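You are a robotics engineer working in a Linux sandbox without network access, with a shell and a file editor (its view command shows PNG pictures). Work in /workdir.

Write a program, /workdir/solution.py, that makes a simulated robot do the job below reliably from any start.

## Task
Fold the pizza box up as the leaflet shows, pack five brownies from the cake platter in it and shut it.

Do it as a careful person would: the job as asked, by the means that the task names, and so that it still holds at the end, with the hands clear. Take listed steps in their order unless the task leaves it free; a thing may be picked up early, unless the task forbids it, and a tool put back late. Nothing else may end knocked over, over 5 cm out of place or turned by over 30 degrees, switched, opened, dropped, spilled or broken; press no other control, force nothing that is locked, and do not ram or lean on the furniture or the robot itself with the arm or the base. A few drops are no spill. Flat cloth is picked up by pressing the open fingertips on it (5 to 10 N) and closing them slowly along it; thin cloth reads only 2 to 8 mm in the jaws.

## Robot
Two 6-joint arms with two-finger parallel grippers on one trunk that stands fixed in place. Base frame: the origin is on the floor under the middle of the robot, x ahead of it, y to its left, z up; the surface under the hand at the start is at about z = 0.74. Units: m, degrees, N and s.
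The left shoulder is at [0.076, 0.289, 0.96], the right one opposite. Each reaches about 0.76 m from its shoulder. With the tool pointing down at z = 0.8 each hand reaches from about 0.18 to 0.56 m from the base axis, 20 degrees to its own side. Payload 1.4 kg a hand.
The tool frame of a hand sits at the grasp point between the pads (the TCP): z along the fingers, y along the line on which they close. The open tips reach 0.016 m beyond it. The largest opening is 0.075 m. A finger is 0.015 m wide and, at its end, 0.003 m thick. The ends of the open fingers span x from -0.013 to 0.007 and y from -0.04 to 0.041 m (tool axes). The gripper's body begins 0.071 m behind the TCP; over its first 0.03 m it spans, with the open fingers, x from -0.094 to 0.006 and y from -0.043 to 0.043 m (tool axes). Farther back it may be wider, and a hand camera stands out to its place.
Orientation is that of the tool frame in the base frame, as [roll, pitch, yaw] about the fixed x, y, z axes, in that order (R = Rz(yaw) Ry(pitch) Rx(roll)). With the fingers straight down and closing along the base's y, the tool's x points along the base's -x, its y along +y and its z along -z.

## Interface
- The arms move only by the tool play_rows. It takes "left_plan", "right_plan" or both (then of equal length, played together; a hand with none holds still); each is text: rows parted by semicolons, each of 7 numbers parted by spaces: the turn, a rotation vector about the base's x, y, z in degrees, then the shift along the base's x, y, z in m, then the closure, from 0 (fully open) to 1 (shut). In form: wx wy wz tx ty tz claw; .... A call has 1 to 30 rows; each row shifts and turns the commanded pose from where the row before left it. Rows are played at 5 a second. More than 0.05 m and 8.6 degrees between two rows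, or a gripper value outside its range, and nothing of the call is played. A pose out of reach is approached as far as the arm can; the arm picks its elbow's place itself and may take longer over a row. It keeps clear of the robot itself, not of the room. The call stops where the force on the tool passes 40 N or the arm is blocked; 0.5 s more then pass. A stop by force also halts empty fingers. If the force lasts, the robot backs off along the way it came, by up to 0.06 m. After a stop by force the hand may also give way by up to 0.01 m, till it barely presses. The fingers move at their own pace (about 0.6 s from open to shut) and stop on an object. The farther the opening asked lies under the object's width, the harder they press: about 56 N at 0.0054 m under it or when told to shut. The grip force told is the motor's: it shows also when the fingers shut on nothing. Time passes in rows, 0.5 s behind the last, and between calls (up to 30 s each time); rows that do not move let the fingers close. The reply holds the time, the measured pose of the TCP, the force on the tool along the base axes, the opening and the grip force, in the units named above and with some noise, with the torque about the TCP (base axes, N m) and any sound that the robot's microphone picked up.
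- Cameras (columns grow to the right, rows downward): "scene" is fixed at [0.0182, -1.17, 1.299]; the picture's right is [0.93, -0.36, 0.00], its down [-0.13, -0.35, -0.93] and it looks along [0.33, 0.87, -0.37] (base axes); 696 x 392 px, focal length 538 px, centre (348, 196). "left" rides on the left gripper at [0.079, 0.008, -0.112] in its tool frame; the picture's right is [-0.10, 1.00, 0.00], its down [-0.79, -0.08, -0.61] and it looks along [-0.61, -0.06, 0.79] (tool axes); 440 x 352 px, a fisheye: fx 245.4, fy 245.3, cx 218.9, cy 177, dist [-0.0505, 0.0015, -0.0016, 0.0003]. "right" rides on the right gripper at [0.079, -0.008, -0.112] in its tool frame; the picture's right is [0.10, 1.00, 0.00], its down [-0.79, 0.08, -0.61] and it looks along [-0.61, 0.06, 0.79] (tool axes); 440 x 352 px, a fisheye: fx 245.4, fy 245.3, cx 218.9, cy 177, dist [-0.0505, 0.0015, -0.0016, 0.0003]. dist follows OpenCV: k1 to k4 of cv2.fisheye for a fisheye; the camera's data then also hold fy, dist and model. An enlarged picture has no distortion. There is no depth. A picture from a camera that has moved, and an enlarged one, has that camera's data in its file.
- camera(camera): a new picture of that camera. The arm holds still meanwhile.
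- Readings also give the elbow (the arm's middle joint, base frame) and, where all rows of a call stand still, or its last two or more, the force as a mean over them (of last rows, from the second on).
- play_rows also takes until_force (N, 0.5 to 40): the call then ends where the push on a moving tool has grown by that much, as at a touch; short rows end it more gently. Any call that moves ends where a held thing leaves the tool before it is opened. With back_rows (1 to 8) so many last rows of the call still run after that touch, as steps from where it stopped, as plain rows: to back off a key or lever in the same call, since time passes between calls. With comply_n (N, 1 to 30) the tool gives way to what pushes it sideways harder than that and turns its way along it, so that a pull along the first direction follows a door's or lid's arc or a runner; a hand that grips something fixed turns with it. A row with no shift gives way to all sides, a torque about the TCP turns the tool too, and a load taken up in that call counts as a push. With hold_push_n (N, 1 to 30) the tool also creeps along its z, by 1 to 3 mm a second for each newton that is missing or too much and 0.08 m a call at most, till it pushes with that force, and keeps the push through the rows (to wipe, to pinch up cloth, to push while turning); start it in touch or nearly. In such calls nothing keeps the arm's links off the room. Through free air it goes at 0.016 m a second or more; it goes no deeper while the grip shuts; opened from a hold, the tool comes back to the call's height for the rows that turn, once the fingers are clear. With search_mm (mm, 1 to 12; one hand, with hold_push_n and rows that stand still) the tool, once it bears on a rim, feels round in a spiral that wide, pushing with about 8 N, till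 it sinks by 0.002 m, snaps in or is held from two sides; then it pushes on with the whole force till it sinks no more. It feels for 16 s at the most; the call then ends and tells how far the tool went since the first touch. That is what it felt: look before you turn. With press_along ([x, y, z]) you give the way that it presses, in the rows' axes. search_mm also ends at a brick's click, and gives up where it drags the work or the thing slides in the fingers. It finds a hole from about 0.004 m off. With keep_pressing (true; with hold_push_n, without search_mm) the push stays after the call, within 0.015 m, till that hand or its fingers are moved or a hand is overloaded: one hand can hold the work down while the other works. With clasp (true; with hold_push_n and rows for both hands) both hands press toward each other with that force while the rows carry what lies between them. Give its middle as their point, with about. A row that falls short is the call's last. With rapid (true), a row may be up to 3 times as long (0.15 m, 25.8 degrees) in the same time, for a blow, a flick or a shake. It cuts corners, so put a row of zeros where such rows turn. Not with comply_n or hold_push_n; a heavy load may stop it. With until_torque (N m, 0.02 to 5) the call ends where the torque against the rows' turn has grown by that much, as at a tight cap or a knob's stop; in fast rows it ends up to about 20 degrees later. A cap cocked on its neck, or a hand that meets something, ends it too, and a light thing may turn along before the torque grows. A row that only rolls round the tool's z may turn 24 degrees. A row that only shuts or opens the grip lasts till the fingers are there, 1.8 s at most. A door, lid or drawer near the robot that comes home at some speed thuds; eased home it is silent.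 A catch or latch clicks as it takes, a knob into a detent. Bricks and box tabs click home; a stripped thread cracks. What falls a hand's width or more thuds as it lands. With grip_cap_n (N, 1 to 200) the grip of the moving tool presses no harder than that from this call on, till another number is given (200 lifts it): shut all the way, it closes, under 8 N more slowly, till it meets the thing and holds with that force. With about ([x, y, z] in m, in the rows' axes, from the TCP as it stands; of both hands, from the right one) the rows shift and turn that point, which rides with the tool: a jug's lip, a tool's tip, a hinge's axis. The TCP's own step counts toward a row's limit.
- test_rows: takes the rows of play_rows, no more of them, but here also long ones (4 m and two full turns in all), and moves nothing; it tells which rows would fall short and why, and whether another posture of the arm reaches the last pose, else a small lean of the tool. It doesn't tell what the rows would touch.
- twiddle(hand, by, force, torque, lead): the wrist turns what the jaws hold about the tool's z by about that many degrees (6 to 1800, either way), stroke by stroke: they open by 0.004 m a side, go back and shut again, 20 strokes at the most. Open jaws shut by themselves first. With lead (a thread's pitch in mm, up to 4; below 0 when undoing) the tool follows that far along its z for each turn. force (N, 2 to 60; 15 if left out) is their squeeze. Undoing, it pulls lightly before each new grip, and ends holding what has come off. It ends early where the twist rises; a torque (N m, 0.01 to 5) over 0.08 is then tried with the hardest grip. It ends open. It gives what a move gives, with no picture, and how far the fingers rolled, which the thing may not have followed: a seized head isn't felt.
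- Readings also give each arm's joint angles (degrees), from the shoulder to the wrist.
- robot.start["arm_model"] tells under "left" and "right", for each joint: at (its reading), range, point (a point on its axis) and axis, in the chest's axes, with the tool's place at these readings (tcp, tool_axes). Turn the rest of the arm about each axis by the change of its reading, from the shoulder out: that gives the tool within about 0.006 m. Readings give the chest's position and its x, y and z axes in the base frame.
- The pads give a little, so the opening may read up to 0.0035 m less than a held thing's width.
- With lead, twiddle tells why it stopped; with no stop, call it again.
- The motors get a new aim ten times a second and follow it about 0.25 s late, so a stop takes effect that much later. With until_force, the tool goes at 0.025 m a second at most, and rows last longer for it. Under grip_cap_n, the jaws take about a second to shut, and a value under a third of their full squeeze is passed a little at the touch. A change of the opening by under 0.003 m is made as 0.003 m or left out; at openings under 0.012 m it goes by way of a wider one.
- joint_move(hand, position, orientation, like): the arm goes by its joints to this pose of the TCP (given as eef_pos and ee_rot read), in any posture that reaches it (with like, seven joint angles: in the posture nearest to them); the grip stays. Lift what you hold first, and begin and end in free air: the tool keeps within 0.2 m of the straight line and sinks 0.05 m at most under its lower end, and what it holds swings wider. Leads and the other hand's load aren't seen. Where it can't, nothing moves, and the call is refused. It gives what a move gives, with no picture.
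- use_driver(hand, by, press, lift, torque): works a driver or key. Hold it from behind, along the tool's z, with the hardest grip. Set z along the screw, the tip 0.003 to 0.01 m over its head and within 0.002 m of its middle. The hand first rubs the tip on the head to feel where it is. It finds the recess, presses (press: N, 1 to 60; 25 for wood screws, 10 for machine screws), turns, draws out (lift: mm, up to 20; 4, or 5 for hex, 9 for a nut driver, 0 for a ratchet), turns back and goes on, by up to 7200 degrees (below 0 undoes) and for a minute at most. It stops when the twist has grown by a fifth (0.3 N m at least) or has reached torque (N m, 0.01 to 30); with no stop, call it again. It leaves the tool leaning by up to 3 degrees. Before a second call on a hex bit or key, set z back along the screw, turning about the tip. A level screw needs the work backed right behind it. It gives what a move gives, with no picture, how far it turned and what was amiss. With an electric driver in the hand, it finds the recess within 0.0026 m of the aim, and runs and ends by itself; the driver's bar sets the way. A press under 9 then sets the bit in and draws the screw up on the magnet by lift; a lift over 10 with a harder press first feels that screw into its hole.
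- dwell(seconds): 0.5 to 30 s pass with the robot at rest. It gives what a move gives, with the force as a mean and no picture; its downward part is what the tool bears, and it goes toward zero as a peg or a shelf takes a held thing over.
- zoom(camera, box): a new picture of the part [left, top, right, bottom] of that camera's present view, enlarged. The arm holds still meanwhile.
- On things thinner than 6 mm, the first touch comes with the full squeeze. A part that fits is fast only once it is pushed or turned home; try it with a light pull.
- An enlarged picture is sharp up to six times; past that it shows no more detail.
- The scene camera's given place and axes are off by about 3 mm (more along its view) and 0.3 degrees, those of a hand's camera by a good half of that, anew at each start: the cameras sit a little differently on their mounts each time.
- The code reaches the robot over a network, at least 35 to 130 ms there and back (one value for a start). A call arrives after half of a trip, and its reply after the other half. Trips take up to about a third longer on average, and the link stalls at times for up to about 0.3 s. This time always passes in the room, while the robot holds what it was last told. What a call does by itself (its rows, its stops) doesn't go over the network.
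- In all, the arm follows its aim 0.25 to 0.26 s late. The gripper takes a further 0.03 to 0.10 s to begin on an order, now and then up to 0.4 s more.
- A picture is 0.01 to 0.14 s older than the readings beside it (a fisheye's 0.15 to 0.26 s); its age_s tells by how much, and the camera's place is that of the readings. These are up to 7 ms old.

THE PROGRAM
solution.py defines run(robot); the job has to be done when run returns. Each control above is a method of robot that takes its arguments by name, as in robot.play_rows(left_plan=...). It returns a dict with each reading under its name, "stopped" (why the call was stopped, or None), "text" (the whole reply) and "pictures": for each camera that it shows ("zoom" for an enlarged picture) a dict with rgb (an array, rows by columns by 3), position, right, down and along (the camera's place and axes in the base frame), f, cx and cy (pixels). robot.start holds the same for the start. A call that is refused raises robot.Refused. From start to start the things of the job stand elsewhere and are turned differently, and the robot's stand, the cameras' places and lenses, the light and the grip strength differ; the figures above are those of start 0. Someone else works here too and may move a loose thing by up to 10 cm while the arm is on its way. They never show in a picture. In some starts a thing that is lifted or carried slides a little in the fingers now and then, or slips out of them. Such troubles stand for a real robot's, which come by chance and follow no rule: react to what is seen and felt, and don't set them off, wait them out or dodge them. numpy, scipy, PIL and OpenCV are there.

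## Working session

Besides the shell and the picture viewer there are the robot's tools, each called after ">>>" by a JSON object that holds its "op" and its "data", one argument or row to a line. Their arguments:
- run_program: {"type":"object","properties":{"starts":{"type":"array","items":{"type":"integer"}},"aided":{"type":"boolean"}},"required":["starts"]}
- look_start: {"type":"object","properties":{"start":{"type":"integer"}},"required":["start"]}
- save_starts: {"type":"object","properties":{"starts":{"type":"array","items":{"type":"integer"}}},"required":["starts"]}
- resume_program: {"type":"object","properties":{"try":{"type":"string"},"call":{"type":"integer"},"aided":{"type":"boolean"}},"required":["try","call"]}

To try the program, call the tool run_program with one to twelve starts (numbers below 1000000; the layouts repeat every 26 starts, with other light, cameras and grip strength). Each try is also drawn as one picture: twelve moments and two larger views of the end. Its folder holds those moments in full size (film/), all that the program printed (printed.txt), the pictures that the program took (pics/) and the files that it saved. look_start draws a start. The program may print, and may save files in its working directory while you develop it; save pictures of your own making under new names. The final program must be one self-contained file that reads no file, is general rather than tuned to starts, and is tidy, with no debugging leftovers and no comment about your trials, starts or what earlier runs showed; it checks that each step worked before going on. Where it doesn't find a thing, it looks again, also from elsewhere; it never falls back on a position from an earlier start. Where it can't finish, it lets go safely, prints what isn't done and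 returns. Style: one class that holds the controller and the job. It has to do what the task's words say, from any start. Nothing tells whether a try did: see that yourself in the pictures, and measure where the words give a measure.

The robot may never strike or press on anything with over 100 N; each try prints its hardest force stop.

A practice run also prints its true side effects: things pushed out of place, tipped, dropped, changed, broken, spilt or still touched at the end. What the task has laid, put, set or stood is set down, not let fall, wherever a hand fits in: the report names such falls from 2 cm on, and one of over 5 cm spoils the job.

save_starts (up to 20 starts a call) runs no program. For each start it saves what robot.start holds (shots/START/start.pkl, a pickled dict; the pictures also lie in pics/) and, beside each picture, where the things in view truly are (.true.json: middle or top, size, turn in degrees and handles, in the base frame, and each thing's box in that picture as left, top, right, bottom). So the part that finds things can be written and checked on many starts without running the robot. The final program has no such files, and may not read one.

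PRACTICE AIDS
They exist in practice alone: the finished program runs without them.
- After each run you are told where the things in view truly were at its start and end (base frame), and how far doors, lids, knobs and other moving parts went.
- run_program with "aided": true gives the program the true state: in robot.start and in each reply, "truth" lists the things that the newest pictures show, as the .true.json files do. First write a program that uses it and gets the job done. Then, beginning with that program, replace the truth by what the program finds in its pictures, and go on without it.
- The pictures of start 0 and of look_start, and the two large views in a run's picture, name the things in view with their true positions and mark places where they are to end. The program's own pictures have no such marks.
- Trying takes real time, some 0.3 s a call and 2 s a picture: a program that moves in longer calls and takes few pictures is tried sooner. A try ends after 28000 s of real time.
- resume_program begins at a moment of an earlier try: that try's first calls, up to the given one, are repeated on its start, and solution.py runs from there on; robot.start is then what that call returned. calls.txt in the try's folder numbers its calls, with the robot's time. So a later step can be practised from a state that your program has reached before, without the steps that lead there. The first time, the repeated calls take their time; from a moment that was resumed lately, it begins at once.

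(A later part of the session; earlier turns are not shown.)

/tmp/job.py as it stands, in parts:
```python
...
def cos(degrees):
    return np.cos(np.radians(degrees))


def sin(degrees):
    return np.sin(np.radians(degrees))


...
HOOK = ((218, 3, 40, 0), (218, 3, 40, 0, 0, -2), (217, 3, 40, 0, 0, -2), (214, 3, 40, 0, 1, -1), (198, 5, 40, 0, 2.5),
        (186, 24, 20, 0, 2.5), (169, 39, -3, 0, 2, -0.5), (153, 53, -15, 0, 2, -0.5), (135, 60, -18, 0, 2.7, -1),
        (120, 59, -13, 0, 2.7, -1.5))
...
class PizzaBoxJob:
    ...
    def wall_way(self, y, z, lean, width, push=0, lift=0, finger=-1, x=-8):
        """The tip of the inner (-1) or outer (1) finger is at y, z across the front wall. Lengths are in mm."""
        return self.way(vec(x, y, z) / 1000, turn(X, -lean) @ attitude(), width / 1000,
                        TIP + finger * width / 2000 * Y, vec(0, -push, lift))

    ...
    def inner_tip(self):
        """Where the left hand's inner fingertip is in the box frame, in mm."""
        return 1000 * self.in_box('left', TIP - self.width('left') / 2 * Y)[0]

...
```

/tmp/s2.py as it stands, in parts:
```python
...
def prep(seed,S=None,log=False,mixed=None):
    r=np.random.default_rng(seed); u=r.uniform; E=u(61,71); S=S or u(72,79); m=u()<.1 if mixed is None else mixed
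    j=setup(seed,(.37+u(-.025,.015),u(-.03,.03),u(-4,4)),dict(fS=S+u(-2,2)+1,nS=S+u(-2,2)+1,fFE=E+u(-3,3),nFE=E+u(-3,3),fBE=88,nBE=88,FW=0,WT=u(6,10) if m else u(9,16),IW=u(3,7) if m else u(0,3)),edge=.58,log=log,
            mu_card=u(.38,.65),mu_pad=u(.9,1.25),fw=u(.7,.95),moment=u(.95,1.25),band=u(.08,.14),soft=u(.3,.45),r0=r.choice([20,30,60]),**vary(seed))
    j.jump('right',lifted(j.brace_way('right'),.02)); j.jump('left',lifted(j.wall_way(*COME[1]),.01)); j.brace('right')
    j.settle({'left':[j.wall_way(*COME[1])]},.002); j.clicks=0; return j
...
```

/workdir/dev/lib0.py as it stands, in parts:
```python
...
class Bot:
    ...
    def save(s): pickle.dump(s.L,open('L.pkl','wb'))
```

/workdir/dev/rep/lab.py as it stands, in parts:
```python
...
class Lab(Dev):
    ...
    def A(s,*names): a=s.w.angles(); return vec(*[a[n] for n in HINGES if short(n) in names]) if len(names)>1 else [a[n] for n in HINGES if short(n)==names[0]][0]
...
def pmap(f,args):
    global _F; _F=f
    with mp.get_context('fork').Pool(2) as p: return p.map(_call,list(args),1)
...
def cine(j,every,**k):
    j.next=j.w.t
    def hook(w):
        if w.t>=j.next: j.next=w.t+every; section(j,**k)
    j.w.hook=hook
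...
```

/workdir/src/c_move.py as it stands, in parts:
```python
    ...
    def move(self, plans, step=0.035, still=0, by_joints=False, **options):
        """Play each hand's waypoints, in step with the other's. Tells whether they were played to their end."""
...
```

View /tmp/a.png

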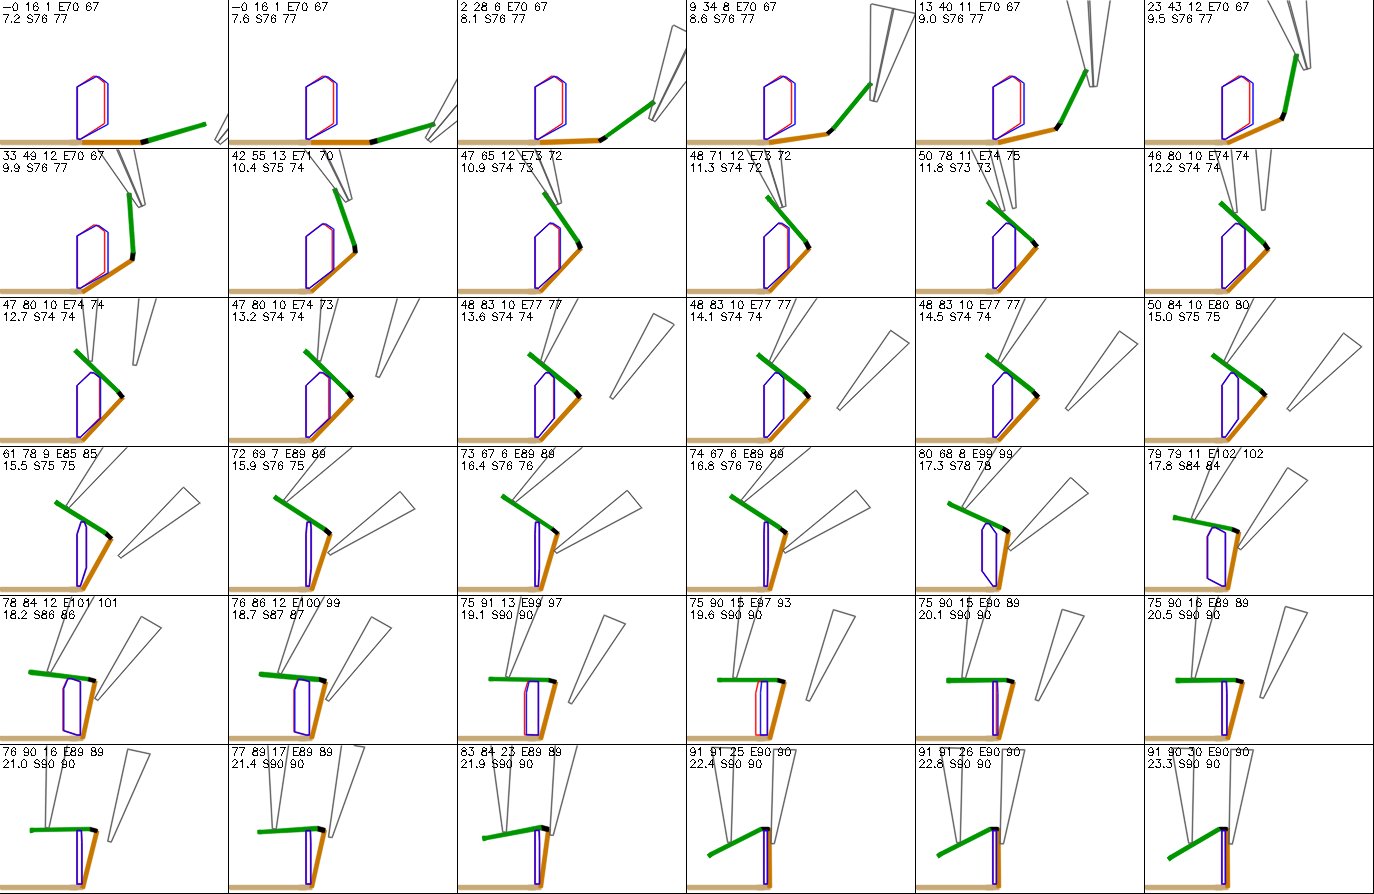

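```bash
cd /workdir && cat > /tmp/s7.py <<'EOF'
exec(open('/tmp/s2.py').read().rsplit("if __na"+"me__",1)[0])
def two(j,k,say=False):
    T=[]; d=k['d']
    def note(t): T.append(np.r_[j.A('FW','WT','IW'),j.A('fFE'),j.A('nFE'),j.A('fS'),j.inner_tip()[1:]]); say and print(t,T[-1].round())
    def mv(steps,step=.012,finger=-1,**o): j.move({'left':[j.wall_way(*(tuple(s)+(0,0))[:6],finger=finger) for s in steps]},step=step,**o)
    mv(HOOK[:4]+((201,5,40,0,2.5),(197,30,20,0,2.5),(186-d*.7,54-d*.7,-5,0,2,-.5),(161-d*.2,75-d,-20,0,1.6,-1),(132+d*.2,82-d,-24,0,1.3,-1),(112+d*.5,78-d*.8,-24,0,1.2,-1.3),(101+d*.6,74-d*.6,-15,0,1.2,-1.8))); note('hook')
    L=k['L']; r=k['r']; F=k['F']
    mv(((135,80,-5,0),(175,60,15,0),(190,25,L,0),(170,6,L,0)),step=.02); note('free')
    arc=lambda a,r,l,w=0,f=F:(101.5+r*cos(a)+2*sin(a),r*sin(a)-2*cos(a)+1.5,l,w,f*sin(a),f*cos(a))
    mv([(101.5+r+4,5,L,0),arc(20,r,L,0,1),arc(40,r,L),arc(60,r,L),arc(78,r+2,k['L2']),arc(k['a'],k['r2'],k['L2'],0,k['F2'])],still=1); note('up')
    return T
def f(seed,k):
    j=prep(seed); T=two(j,k); return T[0][0]/100,T[0][1]/100,T[1][0]/100,T[2][0]/100,T[2][0]>80,T[2][5]/100
K0=dict(d=3,L=45,L2=45,r=40,r2=44,F=4,F2=5,a=90)
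if __name__=='__main__':
    def g(seed):
        j=prep(seed); T=two(j,K0); return '%d '%seed+' | '.join(' '.join('%.0f'%v for v in t) for t in T)
    for x in pmap(g,range(100,120)): print(x)
    j=prep(102); cine(j,.45,y1=230); two(j,K0); j.save(6,pick=slice(6,36))
EOF
python3 /tmp/s7.py
```

```text
100 50 70 12 74 73 73 111 75 | 21 36 1 74 72 74 170 9 | 87 33 1 93 93 72 107 41
101 39 77 15 73 69 74 115 74 | -0 6 -6 73 69 74 208 1 | -0 6 -6 72 69 74 208 1
102 37 77 14 67 68 74 115 74 | 13 41 1 67 65 75 170 7 | 90 35 1 100 101 69 104 43
103 44 72 16 71 71 71 109 75 | 14 35 3 68 66 71 169 8 | 92 30 2 102 102 67 103 45
104 50 66 16 74 74 73 110 78 | 19 33 2 73 74 74 171 6 | 87 31 1 93 94 72 108 39
105 41 71 23 71 69 75 110 73 | 16 37 6 71 69 77 170 6 | 86 34 6 92 93 74 104 41
106 44 75 12 71 71 70 111 74 | 17 38 0 71 71 70 169 6 | 88 34 -0 96 96 67 103 43
107 41 75 14 68 72 71 111 78 | 17 37 1 68 72 72 169 5 | 86 35 0 93 92 70 106 42
108 1 19 2 69 70 75 97 64 | -0 9 -1 68 70 75 170 8 | 1 17 1 68 69 75 88 56
109 43 70 15 70 72 72 114 77 | 17 36 2 69 71 73 169 6 | 88 33 1 96 95 70 106 41
110 38 79 11 68 69 72 112 74 | 14 41 1 68 69 72 171 5 | 92 36 0 103 102 70 101 45
111 40 84 13 74 74 74 111 72 | 13 43 2 63 63 73 169 3 | 95 35 2 108 108 68 104 43
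112 2 22 3 60 63 78 96 68 | -0 8 -1 60 63 78 172 7 | 2 19 2 60 63 78 88 56
113 48 63 17 71 70 66 112 79 | 20 31 2 63 67 68 170 5 | 86 28 2 92 91 65 106 40
114 44 74 13 71 72 71 111 78 | 18 38 0 71 70 71 170 6 | 88 34 -0 96 96 69 107 41
115 36 87 10 70 70 75 112 73 | -0 6 -7 70 70 75 205 4 | 10 39 0 69 70 75 88 58
116 46 77 12 73 72 72 110 76 | 18 40 1 66 67 73 171 6 | 91 35 0 101 101 67 104 41
117 47 69 12 71 70 71 115 77 | 19 33 1 71 70 72 170 4 | 85 32 1 91 91 70 107 41
118 44 71 18 73 75 75 111 78 | 18 36 3 72 74 76 170 7 | 85 35 2 90 89 73 108 39
119 40 78 15 71 73 75 111 73 | 16 40 3 71 73 75 171 6 | 86 37 2 93 94 73 105 41
```

View /tmp/a.png

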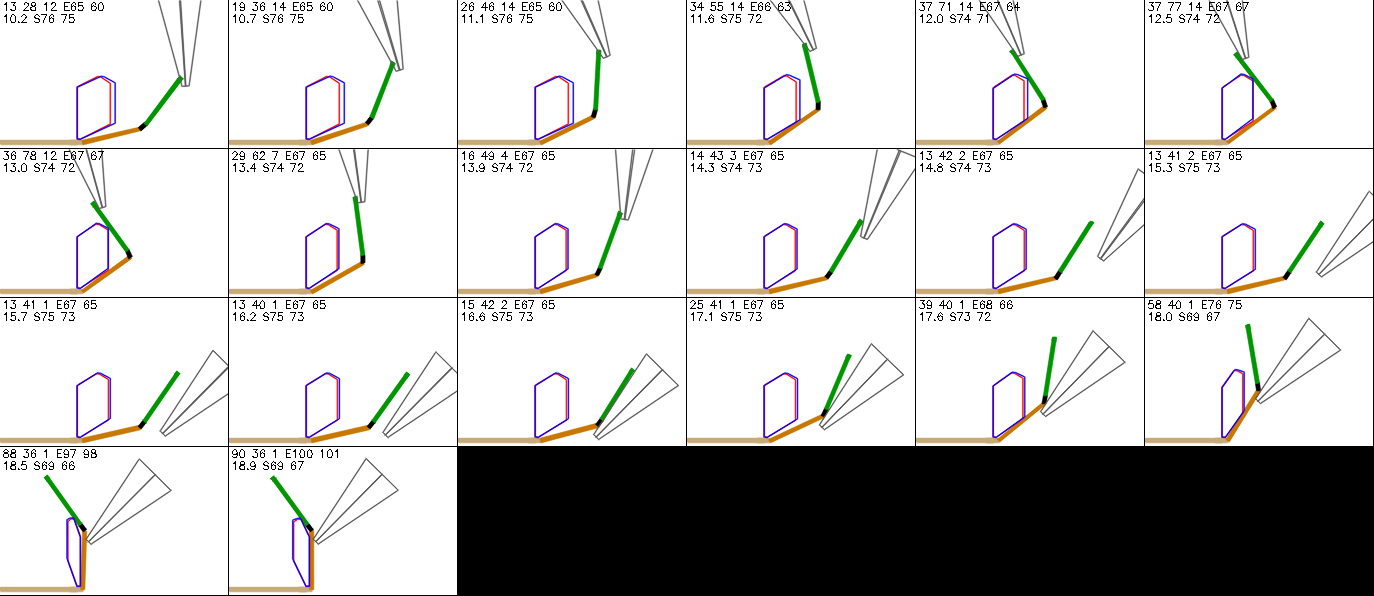

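```bash
cd /workdir; ls; ls src dev /tmp/*.py | head -100; wc -l src/*.py
```

```text
dev
pics
runs
shots
solution.py
src
start0
/tmp/c1.py
/tmp/c2.py
/tmp/dry.py
/tmp/e.py
/tmp/e3.py
/tmp/e4.py
/tmp/e5.py
/tmp/fit.py
/tmp/fit2.py
/tmp/fit3.py
/tmp/fit4.py
/tmp/fit5.py
/tmp/fit6.py
/tmp/head.py
/tmp/job.py
/tmp/job_bg.py
/tmp/job_old.py
/tmp/job_s6.py
/tmp/m.py
/tmp/p.py
/tmp/p1.py
/tmp/p2.py
/tmp/q.py
/tmp/r.py
/tmp/s1.py
/tmp/s2.py
/tmp/s3.py
/tmp/s4.py
/tmp/s5.py
/tmp/s6.py
/tmp/s7.py
/tmp/sub.py
/tmp/t.py
/tmp/t2.py
/tmp/t3.py
/tmp/u.py
/tmp/v1.py
/tmp/v2.py
/tmp/w1.py
/tmp/w10.py
/tmp/w2.py
/tmp/w3.py
/tmp/w4.py
/tmp/w5.py
/tmp/w6.py
/tmp/w7.py
/tmp/w8.py
/tmp/w9.py

dev:
arm_arm.pkl
cal1.pkl
cal1.py
cal2.py
cal20.pkl
cal3.py
ev.py
exp0.py
fake.py
flap.py
kin0.py
ko.py
ko2.py
ko3.py
leaflet.png
lg.sh
lib0.py
lib1.py
lib2.py
mk.sh
mont.py
old
ov.py
pin.py
pin2.py
pinch0.py
rep
show.py
snap.py
stitch.py
strokes.py
sub.py
top.png
trace.py
vis0.py
wl.py
wrap.py

src:
a_head.py
b_see.py
c_move.py
d_job.py
e_two.py
f_wall.py
g_lid.py
h_pack.py
i_shut.py
z_run.py
  356 src/a_head.py
  244 src/b_see.py
  185 src/c_move.py
  169 src/d_job.py
  210 src/e_two.py
  100 src/f_wall.py
  200 src/g_lid.py
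  167 src/h_pack.py
   91 src/i_shut.py
    4 src/z_run.py
 1726 total
```

```bash
cd /workdir; cat src/f_wall.py; cat /tmp/s7.py; cat /tmp/s2.py
```

```text
    # ------------------------------------------------------------ the front wall

    def wall_way(self, y, z, lean, width, push=0, lift=0, finger=-1, x=-8):
        """The tip of the inner (-1) or outer (1) finger is at y, z across the front wall. Lengths are in mm."""
        return self.way(vec(x, y, z) / 1000, turn(X, -lean) @ attitude(), width / 1000,
                        TIP + finger * width / 2000 * Y, vec(0, -push, lift))

    def wall_choices(self):
        return [Choice(0, 'left', lambda: self.pinch_phases('inner wall', -0.022, attitude()) + self.roll_phases())]

    def lift_inner_wall(self, least=7):
        """Pinch the inner wall till its edge stays off the table, so that a finger can get under it."""
        for _ in range(6):
            if sum(map(self.angle, WALL)) < least:
                self.expect('wall top', 2, 2)
                self.pinch(self.arrange([Choice(0, 'left', partial(self.pinch_phases, 'inner wall', -0.022, attitude()))]))

    def roll_phases(self):
        return [[self.wall_way(*step) for step in steps] for steps in (COME, HOOK, *RAISE, *PRESS, DESCEND, LEAVE)]

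    def inner_tip(self):
        """Where the left hand's inner fingertip is in the box frame, in mm."""
        return 1000 * self.in_box('left', TIP - self.width('left') / 2 * Y)[0]

    def steer(self, steps, bias, press=0):
        """Play steps with an extra push and press. Returns the extra push that makes up for the miss at their end."""
        self.move({'left': [self.wall_way(*(step + vec(0, 0, 0, 0, bias, -press))) for step in steps]}, step=0.008, still=1)
        return np.clip(bias + 0.08 * (self.inner_tip()[1] - steps[-1][0]), -3, 3)

    def roll(self):
        """Get a finger under the inner wall, draw it over the ears, and push the front wall up with the other finger."""
        come, hook, *_, leave = self.arrange([Choice(0, 'left', self.roll_phases)], braced=True).phases()
        self.settle({'left': come}, 0.002)
        self.move({'left': hook}, step=0.012)
        bias = 0
        for steps in RAISE:
            bias = self.steer(steps, bias)
        for press in (0, 5):
            for number, steps in enumerate(PRESS):
                bias = self.steer(steps, bias, press * (number > 0))
            if self.inner_tip()[2] < 44:
                break
        self.steer(DESCEND, bias)
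        seated = self.seat()
        self.move({'left': [self.wall_way(85, self.inner_tip()[2], 0, 27)]}, still=1, grip_cap_n=200)
        self.settle({'left': leave}, 0.03)
        self.disturb(0.003, 1)
        return seated

    def seat(self):
        """Close the jaws lightly on the rolled wall, and wipe its inner layer down. Tells whether the layers have met."""
        def shut(*step):
            return self.wall_way(*step)._replace(width=0)

        for cap, lean, press in self.WIPES:
            self.move({'left': [self.wall_way(80, 22, 2, 22, -1, -6)] * int(self.width('left') > 0.022) + [shut(92, 22, 2, 12, -2, -8)]},
                      step=0.008, still=4, grip_cap_n=cap)
            if self.clicks < 2 and self.width('left') < 0.014:
                self.move({'left': [shut(93, 19, 1, 12, -3, -0.6 * press), shut(93, 14, lean, 12, -4, -press)]}, step=0.008, still=4)
            if self.clicks >= 2:
                break
        return self.width('left') < 0.014

    WIPES = ((20, -2, 20), (13, -5, 27), (30, -4, 27))

    def holds_wall(self):
        return 0.0065 < self.width('left') < 0.0102

    def lock_phases(self, across):
        """Waypoints to come over the top of the rolled wall, to press it down, and to come away."""
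        def at(z, press=0):
            return self.way(vec(across, 0.096, z), attitude(-90), 0, force=-press * Z)

        return [[at(0.1), at(0.07)], [at(0.06), at(0.055, 3), at(0.054, 10), at(0.054, 18), at(0.054, 27)], [at(0.056, 5), at(0.07), at(0.12)]]

    def lock(self, across):
        """Press the wall's top down, so that the tabs click into their slots."""
        above, down, away = self.arrange([Choice(0, 'left', partial(self.lock_phases, across))]).phases()
        if self.settle({'left': above[1:]}, 0.002):
            self.move({'left': down[:3]}, step=0.008, still=6)
            self.move({'left': down[3:]}, step=0.012, still=10)
        self.settle({'left': away}, 0.03)

    def fold_front_wall(self):
        self.clicks = 0
        for _ in range(6):
            self.lift_inner_wall()
            seated = self.roll()
            if not self.clicks:
                self.inspect(dict(zip(WALL, ((70, 12), (60, 8), (85, 15)) if seated else ((45, 14), (40, 10), (30, 22)))))
            if self.clicks or seated and self.angle('front wall') > 75:
                for hinge in SIDES + EARS[2:] + WALL:
                    self.expect(hinge, 89.5, 2)
                for across in (-0.016, 0.05, -0.05):
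                    if self.clicks < 2:
                        self.lock(across)
                if self.clicks >= 2:
                    return
        raise GiveUp('the front wall does not lock')
exec(open('/tmp/s2.py').read().rsplit("if __na"+"me__",1)[0])
def two(j,k,say=False):
    T=[]; d=k['d']
    def note(t): T.append(np.r_[j.A('FW','WT','IW'),j.A('fFE'),j.A('nFE'),j.A('fS'),j.inner_tip()[1:]]); say and print(t,T[-1].round())
    def mv(steps,step=.012,finger=-1,**o): j.move({'left':[j.wall_way(*(tuple(s)+(0,0))[:6],finger=finger) for s in steps]},step=step,**o)
    mv(HOOK[:4]+((201,5,40,0,2.5),(197,30,20,0,2.5),(186-d*.7,54-d*.7,-5,0,2,-.5),(161-d*.2,75-d,-20,0,1.6,-1),(132+d*.2,82-d,-24,0,1.3,-1),(112+d*.5,78-d*.8,-24,0,1.2,-1.3),(101+d*.6,74-d*.6,-15,0,1.2,-1.8))); note('hook')
    L=k['L']; r=k['r']; F=k['F']
    mv(((135,80,-5,0),(175,60,15,0),(190,25,L,0),(170,6,L,0)),step=.02); note('free')
    arc=lambda a,r,l,w=0,f=F:(101.5+r*cos(a)+2*sin(a),r*sin(a)-2*cos(a)+1.5,l,w,f*sin(a),f*cos(a))
    mv([(101.5+r+4,5,L,0),arc(20,r,L,0,1),arc(40,r,L),arc(60,r,L),arc(78,r+2,k['L2']),arc(k['a'],k['r2'],k['L2'],0,k['F2'])],still=1); note('up')
    return T
def f(seed,k):
    j=prep(seed); T=two(j,k); return T[0][0]/100,T[0][1]/100,T[1][0]/100,T[2][0]/100,T[2][0]>80,T[2][5]/100
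K0=dict(d=3,L=45,L2=45,r=40,r2=44,F=4,F2=5,a=90)
if __name__=='__main__':
    def g(seed):
        j=prep(seed); T=two(j,K0); return '%d '%seed+' | '.join(' '.join('%.0f'%v for v in t) for t in T)
    for x in pmap(g,range(100,120)): print(x)
    j=prep(102); cine(j,.45,y1=230); two(j,K0); j.save(6,pick=slice(6,36))
exec(open('/workdir/dev/rep/lab.py').read())
def prep(seed,S=None,log=False,mixed=None):
    r=np.random.default_rng(seed); u=r.uniform; E=u(61,71); S=S or u(72,79); m=u()<.1 if mixed is None else mixed
    j=setup(seed,(.37+u(-.025,.015),u(-.03,.03),u(-4,4)),dict(fS=S+u(-2,2)+1,nS=S+u(-2,2)+1,fFE=E+u(-3,3),nFE=E+u(-3,3),fBE=88,nBE=88,FW=0,WT=u(6,10) if m else u(9,16),IW=u(3,7) if m else u(0,3)),edge=.58,log=log,
            mu_card=u(.38,.65),mu_pad=u(.9,1.25),fw=u(.7,.95),moment=u(.95,1.25),band=u(.08,.14),soft=u(.3,.45),r0=r.choice([20,30,60]),**vary(seed))
    j.jump('right',lifted(j.brace_way('right'),.02)); j.jump('left',lifted(j.wall_way(*COME[1]),.01)); j.brace('right')
    j.settle({'left':[j.wall_way(*COME[1])]},.002); j.clicks=0; return j
def chain(j,hook,rais,press=PRESS,desc=DESCEND,say=False):
    T=[]
    def note(t): T.append(np.r_[j.A('FW','WT','IW'),j.A('fFE'),j.A('nFE'),j.inner_tip()[1:]]); say and print(t,T[-1].round())
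    j.move({'left':[j.wall_way(*s) for s in hook]},step=.012); note('hook'); b=0
    for s in rais: b=j.steer(s,b); note('raise')
    if sum(T[-1][:3])<130: return T
    for extra in (0,5):
        for n,s in enumerate(press): b=j.steer(s,b,extra*(n>0)); note('press')
        if j.inner_tip()[2]<44: break
    j.steer(desc,b); note('desc'); return T
def good(T): a=T[-1]; return a[0]>75 and a[1]+a[2]>140
def fam(k):
    d,e=k['d'],k['e']
    hook=HOOK[:4]+((201,5,40,0,2.5),(197,30,20,0,2.5),(186-d*.7,54-d*.7,-5,0,2,-.5),(161-d*.2,75-d,-20,0,1.6,-1),(132+d*.2,82-d,-24,0,1.3,-1),(112+d*.5,78-d*.8,-24,0,1.2,-1.3),(101+d*.6,74-d*.6,-15,0,1.2,-1.8))
    rais=(((101+e*.5,73-e*.7,15,50,.1+k['F'],-.5),(96+e*.7,71-e*.7,36,70,.3+k['F'],-2.2)),((81+k['g'],75-k['g'],50,55,3.3,-.2),))
    return hook,rais
def f(seed,k):
    j=prep(seed); T=chain(j,*fam(k)); g=good(T)
    if g: j.seat()
    return T[0][1]/100,sum(T[1][:3])>125,sum(T[2][:3])>130 and T[2][0]>70,g,j.clicks>0
if __name__=='__main__':
    sweep(f,dict(d=(0,10),e=(0,10),F=(0,1),g=(0,6)),120,100,fmt="%4.2f")
```

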